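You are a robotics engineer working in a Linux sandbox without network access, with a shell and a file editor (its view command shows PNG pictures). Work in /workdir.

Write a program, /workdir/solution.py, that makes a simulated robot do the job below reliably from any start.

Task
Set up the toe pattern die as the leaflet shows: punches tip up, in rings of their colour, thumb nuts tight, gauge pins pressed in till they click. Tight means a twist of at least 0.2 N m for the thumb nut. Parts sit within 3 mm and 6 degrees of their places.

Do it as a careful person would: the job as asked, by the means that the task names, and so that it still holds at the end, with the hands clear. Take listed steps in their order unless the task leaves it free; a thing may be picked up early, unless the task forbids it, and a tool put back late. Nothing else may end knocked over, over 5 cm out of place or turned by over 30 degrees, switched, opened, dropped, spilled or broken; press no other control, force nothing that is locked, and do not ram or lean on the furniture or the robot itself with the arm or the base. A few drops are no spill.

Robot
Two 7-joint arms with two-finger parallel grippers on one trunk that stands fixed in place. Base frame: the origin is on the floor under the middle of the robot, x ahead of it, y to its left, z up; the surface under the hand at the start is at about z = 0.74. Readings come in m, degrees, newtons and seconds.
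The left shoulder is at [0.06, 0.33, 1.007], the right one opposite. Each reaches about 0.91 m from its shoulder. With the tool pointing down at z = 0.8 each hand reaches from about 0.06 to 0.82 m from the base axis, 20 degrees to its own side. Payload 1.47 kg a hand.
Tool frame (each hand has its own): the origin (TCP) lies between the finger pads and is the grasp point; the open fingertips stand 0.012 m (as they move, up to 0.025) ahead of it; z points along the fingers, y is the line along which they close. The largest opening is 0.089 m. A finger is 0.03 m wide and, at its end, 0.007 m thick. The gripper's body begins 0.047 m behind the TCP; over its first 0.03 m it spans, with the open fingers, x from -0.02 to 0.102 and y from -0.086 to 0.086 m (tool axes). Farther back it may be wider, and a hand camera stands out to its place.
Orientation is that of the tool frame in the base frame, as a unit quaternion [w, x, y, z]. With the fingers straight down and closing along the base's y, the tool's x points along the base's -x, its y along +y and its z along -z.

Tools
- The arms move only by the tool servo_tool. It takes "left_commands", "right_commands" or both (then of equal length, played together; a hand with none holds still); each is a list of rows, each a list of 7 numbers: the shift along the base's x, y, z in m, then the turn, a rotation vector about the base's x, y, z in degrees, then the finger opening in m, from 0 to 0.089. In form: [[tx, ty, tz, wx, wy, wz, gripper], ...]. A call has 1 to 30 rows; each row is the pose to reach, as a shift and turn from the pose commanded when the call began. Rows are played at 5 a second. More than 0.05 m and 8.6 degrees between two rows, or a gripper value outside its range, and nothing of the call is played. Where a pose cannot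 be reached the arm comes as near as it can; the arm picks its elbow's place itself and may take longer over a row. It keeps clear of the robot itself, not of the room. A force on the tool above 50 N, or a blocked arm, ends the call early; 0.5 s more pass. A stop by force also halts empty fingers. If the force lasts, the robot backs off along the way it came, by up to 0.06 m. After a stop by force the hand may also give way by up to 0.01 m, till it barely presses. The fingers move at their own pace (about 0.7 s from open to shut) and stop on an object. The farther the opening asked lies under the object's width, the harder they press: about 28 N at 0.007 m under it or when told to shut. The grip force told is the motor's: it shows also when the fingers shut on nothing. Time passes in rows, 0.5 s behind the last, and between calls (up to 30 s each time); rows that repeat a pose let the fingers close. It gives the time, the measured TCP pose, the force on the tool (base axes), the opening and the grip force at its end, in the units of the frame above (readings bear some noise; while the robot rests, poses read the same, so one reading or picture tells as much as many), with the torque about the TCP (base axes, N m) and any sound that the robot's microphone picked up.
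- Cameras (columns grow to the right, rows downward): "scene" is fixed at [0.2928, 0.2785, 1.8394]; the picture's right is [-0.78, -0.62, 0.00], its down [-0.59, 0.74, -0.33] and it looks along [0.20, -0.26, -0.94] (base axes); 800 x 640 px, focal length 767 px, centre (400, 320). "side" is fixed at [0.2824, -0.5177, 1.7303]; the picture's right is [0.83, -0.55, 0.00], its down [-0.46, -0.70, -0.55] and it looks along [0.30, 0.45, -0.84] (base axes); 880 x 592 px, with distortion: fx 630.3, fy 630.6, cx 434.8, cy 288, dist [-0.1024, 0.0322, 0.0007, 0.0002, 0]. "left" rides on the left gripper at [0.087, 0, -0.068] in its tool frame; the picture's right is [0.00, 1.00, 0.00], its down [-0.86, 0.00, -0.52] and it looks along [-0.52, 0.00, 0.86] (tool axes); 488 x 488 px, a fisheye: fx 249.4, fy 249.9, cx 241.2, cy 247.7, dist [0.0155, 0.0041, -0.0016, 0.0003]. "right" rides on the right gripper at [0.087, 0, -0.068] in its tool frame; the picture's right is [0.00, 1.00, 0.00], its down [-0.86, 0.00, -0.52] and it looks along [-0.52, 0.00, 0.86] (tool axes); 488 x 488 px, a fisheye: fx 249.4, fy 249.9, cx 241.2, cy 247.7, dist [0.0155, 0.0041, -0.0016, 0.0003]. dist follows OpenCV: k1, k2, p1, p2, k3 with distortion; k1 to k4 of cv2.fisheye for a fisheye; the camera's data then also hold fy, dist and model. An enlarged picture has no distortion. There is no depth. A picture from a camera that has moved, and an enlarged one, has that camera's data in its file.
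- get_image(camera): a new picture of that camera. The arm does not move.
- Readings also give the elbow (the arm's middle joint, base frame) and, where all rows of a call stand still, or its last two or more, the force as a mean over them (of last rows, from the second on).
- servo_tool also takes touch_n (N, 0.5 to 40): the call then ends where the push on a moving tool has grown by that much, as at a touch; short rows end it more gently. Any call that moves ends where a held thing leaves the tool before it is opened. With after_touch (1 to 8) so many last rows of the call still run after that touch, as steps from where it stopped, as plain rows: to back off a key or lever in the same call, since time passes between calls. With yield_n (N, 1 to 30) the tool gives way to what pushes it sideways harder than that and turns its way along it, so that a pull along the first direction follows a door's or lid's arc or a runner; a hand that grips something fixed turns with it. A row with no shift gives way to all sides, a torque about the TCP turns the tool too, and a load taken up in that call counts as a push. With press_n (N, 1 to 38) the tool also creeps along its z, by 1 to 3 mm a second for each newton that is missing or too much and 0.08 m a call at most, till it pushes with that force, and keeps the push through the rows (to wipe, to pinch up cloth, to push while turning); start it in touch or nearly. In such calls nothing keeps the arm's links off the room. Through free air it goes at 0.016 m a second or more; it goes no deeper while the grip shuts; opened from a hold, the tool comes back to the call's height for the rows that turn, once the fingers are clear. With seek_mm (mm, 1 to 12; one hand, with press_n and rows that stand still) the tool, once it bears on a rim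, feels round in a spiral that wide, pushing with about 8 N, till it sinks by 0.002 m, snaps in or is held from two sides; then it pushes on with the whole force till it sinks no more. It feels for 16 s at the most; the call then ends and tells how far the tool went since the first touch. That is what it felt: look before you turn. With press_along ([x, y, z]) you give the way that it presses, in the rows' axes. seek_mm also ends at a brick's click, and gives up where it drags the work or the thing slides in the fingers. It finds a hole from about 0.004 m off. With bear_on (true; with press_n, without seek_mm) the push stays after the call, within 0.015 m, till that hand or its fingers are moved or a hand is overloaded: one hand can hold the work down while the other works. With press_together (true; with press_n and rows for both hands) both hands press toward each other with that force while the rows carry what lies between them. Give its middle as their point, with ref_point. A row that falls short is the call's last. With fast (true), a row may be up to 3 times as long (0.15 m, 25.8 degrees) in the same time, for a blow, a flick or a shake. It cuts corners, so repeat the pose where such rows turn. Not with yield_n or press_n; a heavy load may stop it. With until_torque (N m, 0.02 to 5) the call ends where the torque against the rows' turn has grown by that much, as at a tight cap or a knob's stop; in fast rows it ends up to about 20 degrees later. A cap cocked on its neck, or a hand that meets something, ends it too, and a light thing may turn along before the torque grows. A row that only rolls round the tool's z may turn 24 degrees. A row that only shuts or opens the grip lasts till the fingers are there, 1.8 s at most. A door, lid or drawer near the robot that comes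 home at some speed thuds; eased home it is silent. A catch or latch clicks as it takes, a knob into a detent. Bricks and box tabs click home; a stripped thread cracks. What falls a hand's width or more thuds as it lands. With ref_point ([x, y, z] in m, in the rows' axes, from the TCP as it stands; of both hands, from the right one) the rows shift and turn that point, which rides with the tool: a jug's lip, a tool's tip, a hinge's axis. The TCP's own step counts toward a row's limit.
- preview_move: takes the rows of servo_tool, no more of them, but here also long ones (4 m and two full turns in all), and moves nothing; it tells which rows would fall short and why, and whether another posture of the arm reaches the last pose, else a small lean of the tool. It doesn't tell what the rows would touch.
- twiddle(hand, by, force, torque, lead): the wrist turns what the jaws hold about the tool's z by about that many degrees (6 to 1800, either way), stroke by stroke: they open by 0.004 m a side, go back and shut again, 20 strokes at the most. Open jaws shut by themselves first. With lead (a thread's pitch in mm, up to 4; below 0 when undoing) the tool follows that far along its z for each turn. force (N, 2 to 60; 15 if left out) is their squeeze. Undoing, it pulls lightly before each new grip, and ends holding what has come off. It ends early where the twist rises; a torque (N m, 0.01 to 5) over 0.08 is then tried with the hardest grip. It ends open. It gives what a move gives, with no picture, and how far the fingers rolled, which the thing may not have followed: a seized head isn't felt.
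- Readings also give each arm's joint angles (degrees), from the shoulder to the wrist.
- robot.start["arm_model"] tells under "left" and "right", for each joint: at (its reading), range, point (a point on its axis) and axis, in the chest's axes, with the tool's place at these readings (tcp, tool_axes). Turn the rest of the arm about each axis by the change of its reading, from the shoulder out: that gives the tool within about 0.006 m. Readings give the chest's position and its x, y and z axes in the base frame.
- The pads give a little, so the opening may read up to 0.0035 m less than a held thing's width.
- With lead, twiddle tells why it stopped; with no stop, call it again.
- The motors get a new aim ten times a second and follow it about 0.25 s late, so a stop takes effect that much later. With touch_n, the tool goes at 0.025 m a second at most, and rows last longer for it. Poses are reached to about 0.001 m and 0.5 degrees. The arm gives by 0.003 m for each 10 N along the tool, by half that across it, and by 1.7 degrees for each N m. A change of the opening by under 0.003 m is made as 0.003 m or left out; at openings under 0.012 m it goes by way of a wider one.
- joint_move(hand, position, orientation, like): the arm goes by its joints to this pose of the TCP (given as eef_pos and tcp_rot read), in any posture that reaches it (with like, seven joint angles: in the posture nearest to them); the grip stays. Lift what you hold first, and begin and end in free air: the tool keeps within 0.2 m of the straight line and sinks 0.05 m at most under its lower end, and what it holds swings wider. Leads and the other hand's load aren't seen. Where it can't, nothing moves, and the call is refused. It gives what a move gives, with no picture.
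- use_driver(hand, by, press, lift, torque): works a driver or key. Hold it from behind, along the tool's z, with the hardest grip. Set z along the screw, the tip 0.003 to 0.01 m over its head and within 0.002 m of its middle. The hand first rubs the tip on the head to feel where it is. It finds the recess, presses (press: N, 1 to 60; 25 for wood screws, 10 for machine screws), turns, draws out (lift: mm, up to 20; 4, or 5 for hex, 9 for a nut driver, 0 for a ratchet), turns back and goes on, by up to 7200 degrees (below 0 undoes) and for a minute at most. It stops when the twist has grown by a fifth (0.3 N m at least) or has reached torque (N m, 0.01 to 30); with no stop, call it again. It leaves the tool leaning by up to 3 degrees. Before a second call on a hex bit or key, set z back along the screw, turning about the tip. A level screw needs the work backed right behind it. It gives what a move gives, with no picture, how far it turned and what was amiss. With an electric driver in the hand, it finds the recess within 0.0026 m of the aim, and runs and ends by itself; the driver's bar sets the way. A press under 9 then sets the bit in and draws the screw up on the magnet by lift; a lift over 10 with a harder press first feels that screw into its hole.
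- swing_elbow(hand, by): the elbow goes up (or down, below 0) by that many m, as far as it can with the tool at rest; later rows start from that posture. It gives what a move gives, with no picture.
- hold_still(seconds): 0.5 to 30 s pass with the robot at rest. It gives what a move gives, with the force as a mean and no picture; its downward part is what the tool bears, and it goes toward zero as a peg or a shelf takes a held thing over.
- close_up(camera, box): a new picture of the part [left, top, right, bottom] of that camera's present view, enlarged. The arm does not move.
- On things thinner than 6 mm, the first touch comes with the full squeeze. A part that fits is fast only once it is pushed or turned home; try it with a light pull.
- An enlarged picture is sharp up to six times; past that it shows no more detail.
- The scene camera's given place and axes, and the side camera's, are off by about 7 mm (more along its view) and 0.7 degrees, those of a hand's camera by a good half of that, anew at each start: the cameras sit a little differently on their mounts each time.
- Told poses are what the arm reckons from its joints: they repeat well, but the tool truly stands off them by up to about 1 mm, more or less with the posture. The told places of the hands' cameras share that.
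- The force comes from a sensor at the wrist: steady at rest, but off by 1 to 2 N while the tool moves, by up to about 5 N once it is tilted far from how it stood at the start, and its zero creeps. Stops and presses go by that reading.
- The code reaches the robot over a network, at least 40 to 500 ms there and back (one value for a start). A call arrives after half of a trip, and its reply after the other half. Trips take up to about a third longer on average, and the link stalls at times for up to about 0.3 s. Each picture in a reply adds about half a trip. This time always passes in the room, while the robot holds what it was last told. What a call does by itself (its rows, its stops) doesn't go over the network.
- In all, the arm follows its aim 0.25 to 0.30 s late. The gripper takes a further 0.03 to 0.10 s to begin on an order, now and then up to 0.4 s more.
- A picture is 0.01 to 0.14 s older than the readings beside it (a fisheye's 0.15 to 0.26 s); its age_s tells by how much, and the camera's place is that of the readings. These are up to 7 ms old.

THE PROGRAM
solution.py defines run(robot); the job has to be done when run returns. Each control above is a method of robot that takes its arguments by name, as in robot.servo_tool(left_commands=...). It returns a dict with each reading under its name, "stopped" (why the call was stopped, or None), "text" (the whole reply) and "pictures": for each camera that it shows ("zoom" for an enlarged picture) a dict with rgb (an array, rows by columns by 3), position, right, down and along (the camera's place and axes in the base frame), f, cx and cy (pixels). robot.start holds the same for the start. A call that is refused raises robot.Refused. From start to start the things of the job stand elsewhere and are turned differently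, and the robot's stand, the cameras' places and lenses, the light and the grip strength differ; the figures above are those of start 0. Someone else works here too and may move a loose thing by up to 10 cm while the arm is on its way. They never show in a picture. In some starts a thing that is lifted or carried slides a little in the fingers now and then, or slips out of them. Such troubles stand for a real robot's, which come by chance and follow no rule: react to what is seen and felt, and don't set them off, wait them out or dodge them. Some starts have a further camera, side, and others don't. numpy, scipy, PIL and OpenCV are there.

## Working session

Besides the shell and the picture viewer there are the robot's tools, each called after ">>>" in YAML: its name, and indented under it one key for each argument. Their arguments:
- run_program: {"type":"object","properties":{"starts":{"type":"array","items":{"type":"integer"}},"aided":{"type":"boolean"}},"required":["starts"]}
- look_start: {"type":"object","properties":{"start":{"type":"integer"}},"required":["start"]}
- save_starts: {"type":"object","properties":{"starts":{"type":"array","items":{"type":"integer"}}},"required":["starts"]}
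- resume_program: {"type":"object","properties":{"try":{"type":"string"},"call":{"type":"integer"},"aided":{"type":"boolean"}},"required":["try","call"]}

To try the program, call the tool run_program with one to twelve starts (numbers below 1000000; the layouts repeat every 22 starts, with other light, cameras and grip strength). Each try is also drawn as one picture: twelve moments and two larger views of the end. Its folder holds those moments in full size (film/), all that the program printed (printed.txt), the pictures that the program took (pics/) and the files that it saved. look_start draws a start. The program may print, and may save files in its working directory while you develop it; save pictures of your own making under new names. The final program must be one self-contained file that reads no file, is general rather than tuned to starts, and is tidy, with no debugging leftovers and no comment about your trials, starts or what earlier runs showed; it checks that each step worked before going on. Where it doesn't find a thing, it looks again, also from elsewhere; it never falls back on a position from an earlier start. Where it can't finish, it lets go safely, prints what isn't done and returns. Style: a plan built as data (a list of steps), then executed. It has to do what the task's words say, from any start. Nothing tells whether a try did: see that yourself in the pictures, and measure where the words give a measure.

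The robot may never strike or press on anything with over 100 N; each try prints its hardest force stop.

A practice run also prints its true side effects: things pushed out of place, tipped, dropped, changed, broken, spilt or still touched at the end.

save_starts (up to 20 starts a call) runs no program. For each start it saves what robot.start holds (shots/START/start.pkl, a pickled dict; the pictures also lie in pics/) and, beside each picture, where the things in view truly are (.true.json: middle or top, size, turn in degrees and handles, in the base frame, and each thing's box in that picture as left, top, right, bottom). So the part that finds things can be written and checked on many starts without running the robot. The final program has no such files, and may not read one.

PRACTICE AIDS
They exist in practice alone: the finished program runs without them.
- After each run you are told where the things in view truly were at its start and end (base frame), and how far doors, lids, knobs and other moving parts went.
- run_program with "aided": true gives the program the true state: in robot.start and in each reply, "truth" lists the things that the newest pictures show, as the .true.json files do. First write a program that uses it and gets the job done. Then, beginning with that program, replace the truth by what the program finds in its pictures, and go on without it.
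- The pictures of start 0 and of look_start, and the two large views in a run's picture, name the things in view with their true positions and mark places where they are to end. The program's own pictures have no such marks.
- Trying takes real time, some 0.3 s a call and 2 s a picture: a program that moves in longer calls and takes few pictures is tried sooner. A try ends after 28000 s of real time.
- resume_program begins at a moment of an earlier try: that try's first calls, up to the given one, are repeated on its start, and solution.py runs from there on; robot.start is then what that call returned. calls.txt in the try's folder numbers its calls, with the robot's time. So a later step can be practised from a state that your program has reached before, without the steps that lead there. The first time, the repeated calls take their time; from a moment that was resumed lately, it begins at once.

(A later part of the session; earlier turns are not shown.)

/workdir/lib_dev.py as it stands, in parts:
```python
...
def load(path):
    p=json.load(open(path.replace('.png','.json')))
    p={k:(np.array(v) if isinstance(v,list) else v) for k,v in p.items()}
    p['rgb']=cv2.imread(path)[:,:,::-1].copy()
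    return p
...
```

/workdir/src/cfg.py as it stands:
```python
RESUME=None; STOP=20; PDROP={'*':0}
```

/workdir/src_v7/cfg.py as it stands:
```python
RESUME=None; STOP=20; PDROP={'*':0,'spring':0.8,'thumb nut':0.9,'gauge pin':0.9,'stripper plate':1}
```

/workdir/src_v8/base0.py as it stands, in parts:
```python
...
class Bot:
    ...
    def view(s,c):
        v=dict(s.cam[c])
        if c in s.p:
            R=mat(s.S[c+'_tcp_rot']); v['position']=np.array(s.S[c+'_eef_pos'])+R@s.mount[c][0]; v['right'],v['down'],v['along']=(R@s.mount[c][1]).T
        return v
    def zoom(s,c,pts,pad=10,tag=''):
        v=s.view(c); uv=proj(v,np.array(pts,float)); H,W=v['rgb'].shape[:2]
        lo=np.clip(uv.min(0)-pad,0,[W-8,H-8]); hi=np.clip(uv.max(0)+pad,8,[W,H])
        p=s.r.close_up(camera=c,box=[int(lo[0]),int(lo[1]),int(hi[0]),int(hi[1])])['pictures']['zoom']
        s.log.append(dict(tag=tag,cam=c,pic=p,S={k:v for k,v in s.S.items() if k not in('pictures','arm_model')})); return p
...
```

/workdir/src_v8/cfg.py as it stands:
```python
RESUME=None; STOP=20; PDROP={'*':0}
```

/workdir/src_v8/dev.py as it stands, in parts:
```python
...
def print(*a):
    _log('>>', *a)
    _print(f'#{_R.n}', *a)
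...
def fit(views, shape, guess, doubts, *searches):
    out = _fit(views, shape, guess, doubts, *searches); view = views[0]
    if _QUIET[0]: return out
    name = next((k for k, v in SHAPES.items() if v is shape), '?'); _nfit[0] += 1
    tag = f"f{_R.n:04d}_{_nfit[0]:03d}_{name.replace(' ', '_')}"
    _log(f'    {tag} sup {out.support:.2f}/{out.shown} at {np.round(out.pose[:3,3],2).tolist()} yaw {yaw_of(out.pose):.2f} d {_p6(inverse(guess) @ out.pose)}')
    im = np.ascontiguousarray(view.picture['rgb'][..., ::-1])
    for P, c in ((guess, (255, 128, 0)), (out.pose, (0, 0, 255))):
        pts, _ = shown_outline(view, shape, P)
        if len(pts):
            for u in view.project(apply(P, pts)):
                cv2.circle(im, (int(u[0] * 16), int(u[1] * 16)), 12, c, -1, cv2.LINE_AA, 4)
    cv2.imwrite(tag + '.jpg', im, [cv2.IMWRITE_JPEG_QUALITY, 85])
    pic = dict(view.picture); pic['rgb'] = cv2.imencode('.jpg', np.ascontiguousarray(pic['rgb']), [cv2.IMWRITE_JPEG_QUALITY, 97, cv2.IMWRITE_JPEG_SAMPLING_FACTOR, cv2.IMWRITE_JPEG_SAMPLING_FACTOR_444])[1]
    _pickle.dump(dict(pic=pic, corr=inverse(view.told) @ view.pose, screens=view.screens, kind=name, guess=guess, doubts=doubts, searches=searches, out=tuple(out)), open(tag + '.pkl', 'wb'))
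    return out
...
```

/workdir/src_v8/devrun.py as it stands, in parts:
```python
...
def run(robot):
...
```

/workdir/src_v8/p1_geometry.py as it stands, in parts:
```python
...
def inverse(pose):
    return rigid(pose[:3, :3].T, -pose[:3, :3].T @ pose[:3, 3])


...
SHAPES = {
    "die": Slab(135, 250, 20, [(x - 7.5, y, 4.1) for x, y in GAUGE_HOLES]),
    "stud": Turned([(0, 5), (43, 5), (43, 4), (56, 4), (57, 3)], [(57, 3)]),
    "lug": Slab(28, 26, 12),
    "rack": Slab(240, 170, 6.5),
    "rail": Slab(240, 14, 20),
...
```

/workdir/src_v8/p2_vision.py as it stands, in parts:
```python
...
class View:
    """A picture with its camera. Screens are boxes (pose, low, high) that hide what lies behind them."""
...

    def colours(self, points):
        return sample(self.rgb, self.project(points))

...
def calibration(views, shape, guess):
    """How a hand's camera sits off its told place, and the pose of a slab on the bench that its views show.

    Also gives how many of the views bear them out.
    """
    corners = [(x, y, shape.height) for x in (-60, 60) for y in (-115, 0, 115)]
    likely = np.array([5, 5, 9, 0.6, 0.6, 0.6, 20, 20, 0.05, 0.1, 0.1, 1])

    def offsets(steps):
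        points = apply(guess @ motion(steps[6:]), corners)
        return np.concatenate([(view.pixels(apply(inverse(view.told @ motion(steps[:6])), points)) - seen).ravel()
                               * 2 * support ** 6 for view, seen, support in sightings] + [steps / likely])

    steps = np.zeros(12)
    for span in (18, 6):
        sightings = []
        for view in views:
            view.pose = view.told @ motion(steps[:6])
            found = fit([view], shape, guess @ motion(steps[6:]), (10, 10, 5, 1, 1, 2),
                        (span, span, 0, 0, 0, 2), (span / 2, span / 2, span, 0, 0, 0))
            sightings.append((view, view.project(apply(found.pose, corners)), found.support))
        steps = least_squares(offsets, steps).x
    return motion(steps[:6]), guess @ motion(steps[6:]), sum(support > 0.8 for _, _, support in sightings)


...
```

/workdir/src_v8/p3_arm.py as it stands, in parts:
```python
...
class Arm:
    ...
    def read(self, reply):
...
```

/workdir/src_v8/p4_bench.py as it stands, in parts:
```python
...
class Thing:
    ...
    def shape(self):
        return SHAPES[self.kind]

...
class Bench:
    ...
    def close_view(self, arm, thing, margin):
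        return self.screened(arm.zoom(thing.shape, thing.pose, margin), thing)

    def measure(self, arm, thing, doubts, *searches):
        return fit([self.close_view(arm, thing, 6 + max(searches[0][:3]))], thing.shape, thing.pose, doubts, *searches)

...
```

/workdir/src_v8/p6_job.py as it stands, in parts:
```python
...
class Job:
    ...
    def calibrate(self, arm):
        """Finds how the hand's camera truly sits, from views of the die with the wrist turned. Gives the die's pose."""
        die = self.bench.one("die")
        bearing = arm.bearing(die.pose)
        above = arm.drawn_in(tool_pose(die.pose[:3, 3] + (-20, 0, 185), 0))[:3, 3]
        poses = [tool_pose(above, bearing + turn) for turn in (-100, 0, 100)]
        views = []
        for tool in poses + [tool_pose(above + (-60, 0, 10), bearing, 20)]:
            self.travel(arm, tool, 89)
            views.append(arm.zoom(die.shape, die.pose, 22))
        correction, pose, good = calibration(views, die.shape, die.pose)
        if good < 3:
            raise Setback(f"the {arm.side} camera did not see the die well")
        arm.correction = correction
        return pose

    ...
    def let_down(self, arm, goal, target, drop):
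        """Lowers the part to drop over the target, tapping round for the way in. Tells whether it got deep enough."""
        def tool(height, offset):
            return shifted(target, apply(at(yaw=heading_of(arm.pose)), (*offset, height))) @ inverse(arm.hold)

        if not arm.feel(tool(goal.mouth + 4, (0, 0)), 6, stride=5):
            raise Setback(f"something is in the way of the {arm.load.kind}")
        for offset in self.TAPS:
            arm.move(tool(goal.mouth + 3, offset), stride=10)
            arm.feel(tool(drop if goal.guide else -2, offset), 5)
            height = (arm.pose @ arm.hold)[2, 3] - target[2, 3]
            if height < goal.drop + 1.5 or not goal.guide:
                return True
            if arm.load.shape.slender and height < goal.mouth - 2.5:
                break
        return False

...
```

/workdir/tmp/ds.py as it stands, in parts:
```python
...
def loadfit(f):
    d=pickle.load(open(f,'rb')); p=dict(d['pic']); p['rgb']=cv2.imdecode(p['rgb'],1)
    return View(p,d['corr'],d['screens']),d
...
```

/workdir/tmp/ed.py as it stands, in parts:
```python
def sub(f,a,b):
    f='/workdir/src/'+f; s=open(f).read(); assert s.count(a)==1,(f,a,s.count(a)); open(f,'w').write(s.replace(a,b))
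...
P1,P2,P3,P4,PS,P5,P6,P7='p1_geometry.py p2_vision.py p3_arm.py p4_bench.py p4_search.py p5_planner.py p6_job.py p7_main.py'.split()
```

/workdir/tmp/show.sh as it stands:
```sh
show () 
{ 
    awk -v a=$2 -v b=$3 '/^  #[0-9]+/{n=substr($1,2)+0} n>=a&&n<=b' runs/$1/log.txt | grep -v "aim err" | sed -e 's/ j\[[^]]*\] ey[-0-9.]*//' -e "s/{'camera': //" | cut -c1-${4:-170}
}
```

```bash
cd /workdir && cat > tmp/e.py <<'E'
exec(open('/workdir/tmp/ed.py').read())
sub(P2,'''    def colours(self, points):''','''    def blued(self):
        """The view with blue brought out and shadows, which run close beside the die's edges, played down."""
        r, g, b = np.moveaxis(self.rgb, -1, 0)
        rgb = np.dstack([np.maximum(60 + b - r, 0), 0.2 * g, np.zeros_like(g)])
        return View(dict(self.picture, rgb=rgb), inverse(self.told) @ self.pose, self.screens)

    def colours(self, points):''')
sub(P2,'for span in (18, 6):','for span in (18, 9, 4):')
sub(P2,'sum(support > 0.8 for','sum(support > 0.7 for')
sub(P6,'views.append(arm.zoom(die.shape, die.pose, 22))','views.append(arm.zoom(die.shape, die.pose, 22).blued())')
sub(P4,'''        return fit([self.close_view(arm, thing, 6 + max(searches[0][:3]))], thing.shape, thing.pose, doubts, *searches)''','''        view = self.close_view(arm, thing, 6 + max(searches[0][:3]))
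        return fit([view.blued() if thing.kind == "die" else view], thing.shape, thing.pose, doubts, *searches)''')
sub(P6,'''            if arm.load.shape.slender and height < goal.mouth - 2.5:
                break
''','')
s=open('src/dev.py').read()
s=s.replace("im = np.ascontiguousarray(view.picture['rgb'][..., ::-1])","im = np.ascontiguousarray(view.picture['rgb'][..., ::-1].clip(0, 255).astype(np.uint8))").replace("np.ascontiguousarray(pic['rgb']), [cv2.IMWRITE_JPEG_QUALITY, 97","np.ascontiguousarray(pic['rgb'].clip(0, 255).astype(np.uint8)), [cv2.IMWRITE_JPEG_QUALITY, 97")
open('src/dev.py','w').write(s)
E
python3 tmp/e.py
cat > tmp/cal.py <<'E'
exec(open('tmp/ds.py').read())
import os
from multiprocessing import Pool
def one(run):
    by={}
    for f in sorted(glob.glob(run+'/f*_die.pkl')): by.setdefault(os.path.basename(f)[1:5],[]).append(f)
    cal=[v for v in by.values() if len(v)==8]
    if len(cal)!=2: return ''
    res=[];sup=[]
    for files in cal:
        L=[loadfit(f) for f in files[:4]]; views=[v.blued() for v,_ in L]
        res.append(calibration(views,SHAPES['die'],L[0][1]['guess']))
        for v in views:
            v.pose=v.told@res[-1][0]; sup.append(fit([v],SHAPES['die'],res[-1][1],(.3,.3,.3,.1,.1,.1)).support)
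    die=(res[0][1]+res[1][1])/2
    return f"{run[14:]} {die[0,3]:.1f} {die[1,3]:.1f} {np.round((res[0][1]-res[1][1])[:2,3],1)} {res[0][2]}{res[1][2]} {np.sort(sup)[:2].round(2)}"
if __name__=='__main__':
    with Pool(2) as p:
        X=[o for o in p.map(one,sorted(sum((glob.glob(f'runs/{a}*') for a in sys.argv[1:]),[]))) if o]
    for a,b in zip(X[::2],X[1::2]+['']): print(a.ljust(56),b)
E
export OMP_NUM_THREADS=1; time python3 tmp/cal.py 024 025 026 027 029 03 2>&1 | tail -40
```

```text
1002 674.5 -60.0 [-0.6 -0.8] 44 [0.87 0.95]              1003 624.4 89.5 [-2.4 -0.2] 44 [0.88 0.96]
1005 674.1 -9.9 [ 0.2 -2.7] 44 [0.96 0.97]               1008 674.3 40.6 [ 1.7 -0.8] 44 [0.92 0.93]
1011 624.6 -10.5 [-0.4  2.7] 44 [0.94 0.95]              1014 624.7 89.3 [-0.1  0.1] 44 [0.88 0.92]
1017 674.5 -9.4 [ 1.7 -2.6] 44 [0.93 0.94]               1020 624.7 -59.8 [-1.2  1.3] 44 [0.94 0.96]
1002 674.5 -60.1 [-0.8 -1. ] 44 [0.89 0.95]              1008 674.3 40.5 [ 1.8 -0.4] 44 [0.89 0.93]
1011 624.6 -10.7 [-0.4  2.6] 44 [0.93 0.95]              1017 674.4 -9.6 [ 1.9 -2.4] 44 [0.93 0.94]
2002 624.5 -9.9 [-1.8  0.6] 44 [0.85 0.92]               2003 674.0 -60.3 [-1.8 -2.7] 44 [0.91 0.95]
2004 623.6 89.9 [-2.  -1.6] 44 [0.94 0.97]               2005 673.8 39.4 [ 2.1 -1.5] 44 [0.83 0.9 ]
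2006 625.2 -60.3 [-0.7  2.8] 44 [0.82 0.87]              2007 673.9 -9.9 [2.6 1. ] 44 [0.96 0.97]
2008 624.6 -109.8 [1.4 1.2] 44 [0.85 0.85]               2009 673.8 -110.6 [0.6 0.1] 44 [0.9  0.95]
2010 624.8 -60.4 [-1.1 -0.2] 44 [0.87 0.88]              2011 623.9 -10.5 [-2.  -0.8] 44 [0.9  0.97]
2012 674.9 40.0 [-1.3  1.6] 44 [0.86 0.96]               2014 675.3 -59.0 [-0.8  0.2] 44 [0.85 0.93]
2015 625.4 89.6 [-0.8  2. ] 44 [0.83 0.89]               2016 624.4 40.2 [-0.5  2.1] 44 [0.87 0.91]
2017 674.0 -10.9 [2.7 1.7] 44 [0.96 0.97]                2018 674.3 -109.7 [ 1.6 -0.6] 44 [0.95 0.95]
2019 724.2 -9.5 [ 2.  -1.8] 44 [0.85 0.91]               2020 674.2 39.8 [-1.3 -2.2] 44 [0.83 0.93]
2021 674.9 -60.4 [2.4 0.7] 44 [0.85 0.97]                2022 624.4 -9.9 [ 2. -0.] 44 [0.92 0.94]
2023 624.8 -10.0 [ 0.1 -2.5] 44 [0.95 0.96]              2024 624.2 -10.8 [-0.3  1.6] 44 [0.89 0.94]
2025 673.8 -60.2 [-0.5 -1. ] 44 [0.83 0.88]              2026 624.6 89.7 [-0.7  2.2] 44 [0.92 0.93]
2027 674.9 39.9 [ 1.6 -1.8] 44 [0.92 0.95]               2028 624.3 -60.0 [-1.7  1.7] 44 [0.85 0.88]
2029 674.6 -10.2 [1.  0.4] 44 [0.83 0.91]                2030 624.3 -110.4 [-1.3 -1.5] 44 [0.8 0.9]
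2031 675.0 -109.8 [ 1.1 -0.2] 44 [0.73 0.87]             2032 624.4 -59.9 [-1.5  0.3] 44 [0.82 0.85]
2033 624.7 -10.1 [-1.3 -1.8] 44 [0.93 0.94]              2034 675.0 40.5 [0.7 2.5] 44 [0.85 0.85]
2035 724.7 39.6 [-2.4 -0.3] 43 [0.77 0.95]               2036 674.5 -60.6 [-0.9  0.3] 44 [0.82 0.95]
2037 625.4 90.1 [-1.8 -0.8] 44 [0.82 0.97]               2038 624.7 39.2 [1.3 1.1] 44 [0.97 0.97]
2039 674.3 -10.6 [ 0.6 -0. ] 44 [0.95 0.97]              2040 674.1 -109.7 [-0.3 -2.4] 44 [0.85 0.86]
2041 724.3 -9.5 [-0.3 -4.2] 44 [0.76 0.77]               2042 674.5 40.0 [0.7 1.2] 44 [0.8  0.86]
2043 674.4 -59.5 [-1.1 -1.7] 44 [0.8  0.89]              2044 624.1 -9.9 [-0.7 -1.2] 44 [0.93 0.93]
2045 624.8 -10.2 [-2.2  1.3] 44 [0.85 0.88]              2046 624.7 -10.6 [1.7 0. ] 44 [0.87 0.88]
2047 673.3 -60.8 [ 2. -0.] 44 [0.89 0.95]                2065 674.3 -59.5 [ 0.  -1.5] 44 [0.86 0.97]
2048 625.1 89.7 [-0.8  1. ] 44 [0.89 0.98]               2049 674.4 40.1 [-0.8 -1.3] 44 [0.91 0.95]
2050 624.6 -59.7 [-0.8 -1.7] 44 [0.96 0.96]              2051 673.9 -10.6 [ 1.5 -0.8] 44 [0.97 0.98]
2052 625.0 -110.3 [1.4 1.2] 44 [0.85 0.86]               2053 674.3 -110.3 [0.9 1.8] 44 [0.97 0.97]
2050 624.8 -59.9 [ 0.3 -0. ] 44 [0.94 0.94]              2051 674.0 -10.4 [-0.6 -0.9] 44 [0.97 0.98]
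2101 725.1 39.4 [-0.9 -0.2] 44 [0.67 0.84]               2104 624.3 39.8 [0.1 0.6] 44 [0.87 0.95]
real	0m51.281s
user	1m33.613s
sys	0m6.255s
```

```bash
cd /workdir && . tmp/show.sh; show 037_start2101 362 392 190; grep -E "^      spring" runs/037_start2101/log.txt; cat runs/037_start2101/printed.txt
```

```text
  #362 t602 servo r 3  p[698.4, 16.2, 822.8] g12.9 F[-0.1, 0.1, 0.1] 
  #363 t604 servo r 4  p[698.5, 16.0, 868.4] g12.9 F[-0.3, -0.2, -0.1] 
  #364 close_up 'right', 'box': [195, 191, 298, 313]}
    f0364_251_small_punch sup 0.55/133 at [703.46, 19.15, 762.58] yaw 14.39 d [-0.6, -0.06, -1.91, -0.0, -0.03, 0.0]
==== state 13 at call 364, real 761 s, cpu 34 s
  -- choose spring at [598.6, 61.7, 740.0] left att [-30.0, -0.0, -0.0] gap 21/37 cost 4.2  cpu 0.1
  #365 t606 servo r 1  p[698.7, 16.0, 874.1] g12.9 F[-0.2, 0.0, -0.1] 
  #366 t609 servo r 15  p[459.9, -280.3, 1039.8] g88.8 F[-0.5, 0.0, -0.1] 
  #367 t613 servo l 14  p[598.6, 61.8, 814.9] g37.3 F[-0.3, -0.1, 0.0] 
  #368 close_up 'left', 'box': [172, 183, 303, 320]}
    f0368_252_spring sup 0.98/118 at [599.19, 62.44, 739.85] yaw -0.00 d [0.61, 0.71, -0.15, -0.08, -0.06, 0.0]
  #369 t614 servo l 2  p[599.8, 62.0, 792.7] g37.3 F[-0.4, -0.1, 0.1] 
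  #370 t616 servo l 6 {'touch_n': 5} p[599.3, 62.3, 769.6] g37.3 F[-0.2, -0.2, 0.1] 
  #371 t617 servo l 3  p[599.3, 62.4, 769.5] g0.0 F[-0.4, -0.3, 0.0] 
>> Setback: the fingers missed the spring
  #372 t619 servo l 3  p[599.3, 62.4, 769.5] g3.9 F[-0.4, -0.2, 0.1] 
  #373 t621 servo l 7  p[598.8, 62.8, 814.6] g3.9 F[-0.4, 0.0, -0.1] 
  #374 t622 servo r 3  p[459.8, -280.2, 1039.8] g88.8 F[-0.5, -0.4, -0.3] 
  #375 t623 servo l 2  p[598.7, 62.3, 872.5] g3.9 F[-0.4, -0.1, -0.5] 
  #376 t626 servo l 13  p[599.1, 62.6, 900.1] g88.8 F[-0.2, -0.1, -0.1] 
  #377 close_up 'left', 'box': [124, 110, 335, 305]}
  #378 t632 servo l 20  p[599.1, 63.1, 899.6] g88.8 F[-0.2, -0.2, -0.1] 
  #379 t633 servo l 6  p[599.4, 62.7, 899.6] g88.8 F[-0.3, -0.1, -0.1] 
  #380 close_up 'left', 'box': [124, 110, 335, 305]}
  -- sighting spring 0.91 at [539.3, -6.4, 748.7] tilt 4 yaw -22
  -- sighting spring 0.90 at [539.7, -6.5, 748.1] tilt 0 yaw -0
  -- sighting spring 0.90 at [539.8, -6.1, 749.1] tilt 3 yaw -113
  #381 t642 servo l 16  p[489.8, 309.1, 1040.2] g88.8 F[0.0, -0.4, -0.1] 
  #382 t646 servo r 18  p[539.2, -6.4, 899.3] g88.8 F[-0.1, -0.1, -0.2] 
  #383 close_up 'right', 'box': [217, 181, 268, 248]}
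  #384 t652 servo r 20  p[540.0, -6.6, 899.7] g88.8 F[-0.1, -0.3, -0.4] 
  #385 t653 servo r 6  p[539.7, -6.4, 900.0] g88.8 F[-0.2, -0.1, -0.8] 
  #386 close_up 'right', 'box': [216, 180, 268, 247]}
  -- sighting spring 0.89 at [540.7, -6.3, 748.1] tilt 1 yaw -22
>> found spring [541.0, -6.0, 748.0] tilt 1
==== state f386 at call 386, real 795 s, cpu 41 s
  -- choose spring at [540.6, -6.3, 740.1] left att [-37.0, -0.0, -1.0] gap 21/37 cost 4.4  cpu 0.1
  #387 t658 servo r 19  p[460.1, -280.5, 1039.8] g88.8 F[-0.1, 0.0, 0.1] 
  #388 t662 servo l 15  p[541.2, -6.0, 814.7] g36.8 F[-0.4, -0.3, 0.0] 
  #389 close_up 'left', 'box': [170, 184, 299, 321]}
    f0389_253_spring sup 0.98/118 at [539.74, -6.53, 739.94] yaw -21.69 d [-0.7, -0.48, -0.13, 0.14, -0.24, -0.0]
  #390 t663 servo l 2  p[539.9, -7.1, 792.0] g36.8 F[-0.3, -0.1, -0.2] 
  #391 t665 servo l 6 {'touch_n': 5} p[540.1, -6.9, 769.3] g36.8 F[-0.2, -0.2, -0.1] 
  #392 t667 servo l 3  p[540.1, -6.9, 769.3] g20.7 F[-0.1, -0.1, 0.1] 
      spring [504.2, -205.4, 740.0] yaw 0.0 
      spring [598.5, 61.8, 740.0] yaw 0.0 
      spring [504.4, -205.3, 740.0] yaw 0.0 
      spring [598.6, 61.7, 740.0] yaw 0.0 
#199 Setback: the medium punch does not go in
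#371 Setback: the fingers missed the spring
#386 found spring [541.0, -6.0, 748.0] tilt 1
#652 DONE t=1403
```

```bash
cd /workdir && for r in 2051 2101; do grep -v "aim err" runs/037_start$r/log.txt | grep -E -B2 -A4 "excess (2[5-9]|[3-9][0-9])" | cut -c1-190; echo ======; done
```

```text
  -- excess 48
  #1 t1 joint l 0 {'hand': 'left', 'position': [0.3845, 0.0719, 1.0715], 'orientation': [-3.0942020925592465e-32, -5.053215498074303e-16, 1.0, 6.123233995736766e-17], 'like': [28.95873865839
  #2 t3 joint l 0 {'hand': 'left', 'position': [0.3845, 0.0719, 1.0715], 'orientation': [-3.0942020925592465e-32, -5.053215498074303e-16, 1.0, 6.123233995736766e-17], 'like': [11.30452262540
  #3 t4 joint l 0 {'hand': 'left', 'position': [0.3845, 0.0719, 1.0715], 'orientation': [-3.0942020925592465e-32, -5.053215498074303e-16, 1.0, 6.123233995736766e-17], 'like': [-6.29101274580
  #4 t8 servo l 20  p[462.7, 211.5, 1044.2] g88.8 F[-0.2, 0.0, -0.1] j[-26, -29, 30, 133, 35, 60, -58] ey0.26 
--
  -- choose medium punch at [621.8, -340.2, 745.4] right att [0.0, 2.0, -0.0] gap 8/20 cost 3.9  cpu 0.0
  #178 t330 servo l 1  p[645.8, -9.9, 873.2] g12.9 F[0.0, -0.3, -0.5] j[55, 59, -51, 58, 43, 80, 12] ey0.13 
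  -- excess 31
  #179 t332 joint l 0 {'hand': 'left', 'position': [0.6461055918980552, -0.010409616316052783, 0.8884189278943632], 'orientation': [-0.0005073036218288781, 0.9999817133784902, -0.00142631515
  #180 t333 joint l 0 {'hand': 'left', 'position': [0.6461055918980552, -0.010409616316052783, 0.8884189278943632], 'orientation': [-0.0005073036218288781, 0.9999817133784902, -0.00142631515
  #181 t334 joint l 0 {'hand': 'left', 'position': [0.6461055918980552, -0.010409616316052783, 0.8884189278943632], 'orientation': [-0.0005073036218288781, 0.9999817133784902, -0.00142631515
  #182 t336 joint l 0 {'hand': 'left', 'position': [0.6461055918980552, -0.010409616316052783, 0.8884189278943632], 'orientation': [-0.0005073036218288781, 0.9999817133784902, -0.00142631515
======
  -- excess 76
  #1 t2 joint l 0 {'hand': 'left', 'position': [0.3686, 0.132, 1.1222999999999999], 'orientation': [-1.7345710191123555e-32, -2.83276944882399e-16, 1.0, 6.123233995736766e-17], 'like': [42.8
  #2 t3 joint l 0 {'hand': 'left', 'position': [0.3686, 0.132, 1.1222999999999999], 'orientation': [-1.7345710191123555e-32, -2.83276944882399e-16, 1.0, 6.123233995736766e-17], 'like': [24.7
  #3 t4 joint l 0 {'hand': 'left', 'position': [0.3686, 0.132, 1.1222999999999999], 'orientation': [-1.7345710191123555e-32, -2.83276944882399e-16, 1.0, 6.123233995736766e-17], 'like': [6.69
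  #4 t5 joint l 0 {'hand': 'left', 'position': [0.3686, 0.132, 1.1222999999999999], 'orientation': [-1.7345710191123555e-32, -2.83276944882399e-16, 1.0, 6.123233995736766e-17], 'like': [-11.
--
  -- choose thumb nut at [500.0, 39.4, 740.0] left att [-30.0, -0.0, -0.0] gap 29/45 cost 2.8  cpu 0.0
  #465 t810 servo r 2  p[496.6, 29.7, 873.5] g35.7 F[-0.1, -0.3, -0.9] j[-34, 38, 71, 135, 10, -2, -65] ey-0.40 
  -- excess 50
  #466 t811 joint r 0 {'hand': 'right', 'position': [0.4968291650619894, 0.029686097940619334, 0.8888191137810214], 'orientation': [-0.23715824605845423, 0.7295411326545514, 0.55821501182878
  #467 t812 joint r 0 {'hand': 'right', 'position': [0.4968291650619894, 0.029686097940619334, 0.8888191137810214], 'orientation': [-0.23715824605845423, 0.7295411326545514, 0.55821501182878
  #468 t814 joint r 0 {'hand': 'right', 'position': [0.4968291650619894, 0.029686097940619334, 0.8888191137810214], 'orientation': [-0.23715824605845423, 0.7295411326545514, 0.55821501182878
  #469 t815 joint r 0 {'hand': 'right', 'position': [0.4968291650619894, 0.029686097940619334, 0.8888191137810214], 'orientation': [-0.23715824605845423, 0.7295411326545514, 0.55821501182878
======
```

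```bash
cd /workdir && cat tmp/topple.py; grep -E "^>>|==== state 1[3-9]" runs/036_start2048/log.txt runs/036_start2050/log.txt runs/036_start2052/log.txt | cut -c1-140 | head -70
```

```text
_rng = np.random.default_rng()
_dropped = set()
_put = Job.put
def _put2(self, arm, goal):
    k = PLAN.index(self.steps_left()[0]); thing = arm.load
    first = k not in _dropped; _dropped.add(k)
    if first and goal.step and _rng.random() < PDROP.get(thing.kind, PDROP.get('*', 0.4)):
        if thing.kind in PLATES:
            setting = self.planner().setting(arm, thing, arm.hold, arm.gap, goal)
            over = raised(setting.pose, goal.mouth + HOVER) @ inverse(arm.hold)
            route = self.skimming(arm, [arm.aimed, *arm.route([*self.lane(arm, over), over], 9.6)])
            n = int(_rng.uniform(0.15, 1) * len(route))
            _log('ROUTE', [np.round(r[:3, 3]).astype(int).tolist() for r in route[::2]])
            for other in self.arms:
                if other is not arm: self.park(other)
            arm.mind_posture(route, self.bench.middle()[1] + Bench.LEFT_WALL - 30)
            arm.move(*route[:n + 1], stride=12, rest=0)
        else:
            foot = (arm.pose @ arm.hold)[:3, 3]; f = _rng.uniform(0.0, 1)
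            p = foot * (1 - f) + goal.poses[0][:3, 3] * f + np.r_[_rng.uniform(-12, 12, 2), 0]
            amount = _rng.uniform(11, 16) if thing.shape.slender else _rng.uniform(20, 34)
            tilt = motion((0, 0, 0, *(amount * np.array([np.cos(a := _rng.uniform(0, 6.3)), np.sin(a)])), 0))
            T = at(*p[:2], 800) @ tilt @ rigid((arm.pose @ arm.hold)[:3, :3], (0, 0, 0)) @ inverse(arm.hold)
            T = self.skimming(arm, [T, T])[0]
            if not (self.planner().strain(arm, T[None], 0)[0] < np.inf and self.bench.clearance(T, 40) > 0):
                return _put(self, arm, goal)
            self.travel(arm, T)
        arm.load = None; arm.grip(min(89, arm.gap + 9)); arm.grip(arm.opening); thing.pose = arm.pose @ arm.hold
        raise Setback(f"FORCED drop of the {thing.kind} at {np.round(thing.pose[:3, 3]).tolist()}")
    return _put(self, arm, goal)
Job.put = _put2
runs/036_start2048/log.txt:==== state 13 at call 298, real 490 s, cpu 37 s
runs/036_start2048/log.txt:>> Setback: FORCED drop of the spring at [477.0, 125.0, 760.0]
runs/036_start2048/log.txt:>> found spring [480.0, 95.0, 750.0] tilt 90
runs/036_start2048/log.txt:>> Setback: the right arm was stopped: stopped in row 5 (right hand): the arm was blocked (forearm on something o
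runs/036_start2048/log.txt:>> Setback: the right arm was stopped: stopped in row 6 (right hand): the arm was blocked; the commanded pose is 
runs/036_start2048/log.txt:>> Setback: the right arm was stopped: stopped in row 9 (right hand): the arm was blocked; the commanded pose is 
runs/036_start2048/log.txt:>> Setback: the right arm was stopped: stopped in row 6 (right hand): the arm was blocked (forearm on something o
runs/036_start2048/log.txt:>> Setback: the right arm was stopped: stopped in row 6 (right hand): the arm was blocked; the commanded pose is 
runs/036_start2048/log.txt:>> Setback: the right arm was stopped: stopped in row 7 (right hand): the arm was blocked; the commanded pose is 
runs/036_start2048/log.txt:>> Setback: the right arm was stopped: stopped in row 7 (right hand): the arm was blocked; the commanded pose is 
runs/036_start2048/log.txt:>> Setback: the right arm was stopped: stopped in row 7 (right hand): the arm was blocked; the commanded pose is 
runs/036_start2048/log.txt:>> Setback: the right arm was stopped: stopped in row 7 (right hand): the arm was blocked; the commanded pose is 
runs/036_start2048/log.txt:>> Setback: the right arm was stopped: stopped in row 7 (right hand): the arm was blocked; the commanded pose is 
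runs/036_start2048/log.txt:>> Setback: the right arm was stopped: stopped in row 7 (right hand): the arm was blocked; the commanded pose is 
runs/036_start2048/log.txt:>> Setback: the right arm was stopped: stopped in row 7 (right hand): the arm was blocked; the commanded pose is 
runs/036_start2048/log.txt:>> Setback: the right arm was stopped: stopped in row 6 (right hand): the arm was blocked (forearm on something o
runs/036_start2048/log.txt:>> Setback: the right arm was stopped: stopped in row 6 (right hand): the arm was blocked; the commanded pose is 
runs/036_start2048/log.txt:>> Setback: the right arm was stopped: stopped in row 6 (right hand): the arm was blocked; the commanded pose is 
runs/036_start2048/log.txt:>> Giving up: new attempts do not help
runs/036_start2048/log.txt:>> Setback: the right arm was stopped: stopped in row 6 (right hand): the arm was blocked (forearm on something o
runs/036_start2048/log.txt:>> Setback: the right arm was stopped: stopped in row 6 (right hand): the arm was blocked; the commanded pose is 
runs/036_start2048/log.txt:>> Setback: the right arm was stopped: stopped in row 6 (right hand): the arm was blocked; the commanded pose is 
runs/036_start2048/log.txt:>> Setback: the right arm was stopped: stopped in row 6 (right hand): the arm was blocked (forearm on something o
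runs/036_start2048/log.txt:>> Setback: the right arm was stopped: stopped in row 6 (right hand): the arm was blocked; the commanded pose is 
runs/036_start2048/log.txt:>> Setback: the right arm was stopped: stopped in row 7 (right hand): the arm was blocked; the commanded pose is 
runs/036_start2048/log.txt:>> Setback: the right arm was stopped: stopped in row 6 (right hand): the arm was blocked; the commanded pose is 
runs/036_start2048/log.txt:>> Setback: the right arm was stopped: stopped in row 6 (right hand): the arm was blocked (forearm on something o
runs/036_start2048/log.txt:>> Setback: the right arm was stopped: stopped in row 7 (right hand): the arm was blocked (forearm on something o
runs/036_start2048/log.txt:>> Setback: the right arm was stopped: stopped in row 7 (right hand): the arm was blocked; the commanded pose is 
runs/036_start2048/log.txt:>> Setback: the right arm was stopped: stopped in row 7 (right hand): the arm was blocked (forearm on something o
runs/036_start2048/log.txt:>> Setback: the right arm was stopped: stopped in row 7 (right hand): the arm was blocked (forearm on something o
runs/036_start2048/log.txt:>> Setback: the right arm was stopped: stopped in row 8 (right hand): the arm was blocked (forearm on something o
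runs/036_start2048/log.txt:>> Setback: the right arm was stopped: stopped in row 6 (right hand): the arm was blocked; the commanded pose is 
runs/036_start2048/log.txt:>> Setback: the right arm was stopped: stopped in row 6 (right hand): the arm was blocked (forearm on something o
runs/036_start2048/log.txt:>> Setback: the right arm was stopped: stopped in row 6 (right hand): the arm was blocked; the commanded pose is 
runs/036_start2048/log.txt:>> Setback: the right arm was stopped: stopped in row 3 (right hand): the arm was blocked (forearm on something o
runs/036_start2048/log.txt:>> Setback: the right arm was stopped: stopped in row 6 (right hand): the arm was blocked; the commanded pose is 
runs/036_start2048/log.txt:>> Setback: the right arm was stopped: stopped in row 6 (right hand): the arm was blocked; the commanded pose is 
runs/036_start2048/log.txt:>> Setback: the right arm was stopped: stopped in row 6 (right hand): the arm was blocked; the commanded pose is 
runs/036_start2048/log.txt:>> Setback: the right arm was stopped: stopped in row 6 (right hand): the arm was blocked; the commanded pose is 
runs/036_start2048/log.txt:>> Setback: the right arm was stopped: stopped in row 6 (right hand): the arm was blocked; the commanded pose is 
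runs/036_start2048/log.txt:>> Setback: the right arm was stopped: stopped in row 6 (right hand): the arm was blocked (forearm on something o
runs/036_start2048/log.txt:>> Setback: the right arm was stopped: stopped in row 8 (right hand): the arm was blocked (forearm on something o
runs/036_start2048/log.txt:>> Setback: the right arm was stopped: stopped in row 6 (right hand): the arm was blocked; the commanded pose is 
runs/036_start2048/log.txt:>> Setback: the right arm was stopped: stopped in row 6 (right hand): the arm was blocked; the commanded pose is 
runs/036_start2048/log.txt:>> Setback: the right arm was stopped: stopped in row 6 (right hand): the arm was blocked (forearm on something o
runs/036_start2048/log.txt:>> Setback: the right arm was stopped: stopped in row 6 (right hand): the arm was blocked (forearm on something o
runs/036_start2048/log.txt:>> Setback: the right arm was stopped: stopped in row 6 (right hand): the arm was blocked; the commanded pose is 
runs/036_start2048/log.txt:>> Setback: the right arm was stopped: stopped in row 7 (right hand): the arm was blocked; the commanded pose is 
runs/036_start2048/log.txt:>> Setback: the right arm was stopped: stopped in row 6 (right hand): the arm was blocked (forearm on something o
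runs/036_start2048/log.txt:>> Setback: the right arm was stopped: stopped in row 6 (right hand): the arm was blocked (forearm on something o
runs/036_start2048/log.txt:>> ENDED at step 13 t=854
runs/036_start2050/log.txt:>> Setback: the medium punch is not where it should be
runs/036_start2050/log.txt:>> found medium punch [641.0, -60.0, 786.0] tilt 90
runs/036_start2050/log.txt:==== state 13 at call 417, real 769 s, cpu 58 s
runs/036_start2050/log.txt:==== state 14 at call 435, real 804 s, cpu 59 s
runs/036_start2050/log.txt:>> Setback: FORCED drop of the spring at [672.0, -278.0, 760.0]
runs/036_start2050/log.txt:>> found spring [705.0, -285.0, 750.0] tilt 90
runs/036_start2050/log.txt:==== state 15 at call 507, real 927 s, cpu 72 s
runs/036_start2050/log.txt:>> Setback: FORCED drop of the stripper plate at [506.0, 60.0, 773.0]
runs/036_start2050/log.txt:>> found stripper plate [506.0, 58.0, 756.0] tilt 7
runs/036_start2050/log.txt:==== state 16 at call 551, real 1008 s, cpu 79 s
runs/036_start2050/log.txt:==== state 17 at call 580, real 1299 s, cpu 80 s
runs/036_start2050/log.txt:>> Setback: FORCED drop of the thumb nut at [701.0, -104.0, 778.0]
runs/036_start2050/log.txt:>> found thumb nut [733.0, -126.0, 749.0] tilt 180
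runs/036_start2050/log.txt:>> Setback: the thumb nut does not come tight
runs/036_start2050/log.txt:==== state 18 at call 697, real 2151 s, cpu 101 s
runs/036_start2050/log.txt:>> Setback: FORCED drop of the gauge pin at [609.0, -330.0, 772.0]
runs/036_start2050/log.txt:>> Giving up: the gauge pin cannot be found
runs/036_start2050/log.txt:>> ENDED at step 18 t=2798
```

```bash
cd /workdir && echo "RESUME=None; STOP=20; PDROP={'*':0,'spring':0.6,'thumb nut':0.4,'gauge pin':0.6,'stripper plate':0.3}" > src/cfg.py && ./build.sh src/dev.py src/devrun.py src/cfg.py tmp/topple.py
```

```text
(no output)
```

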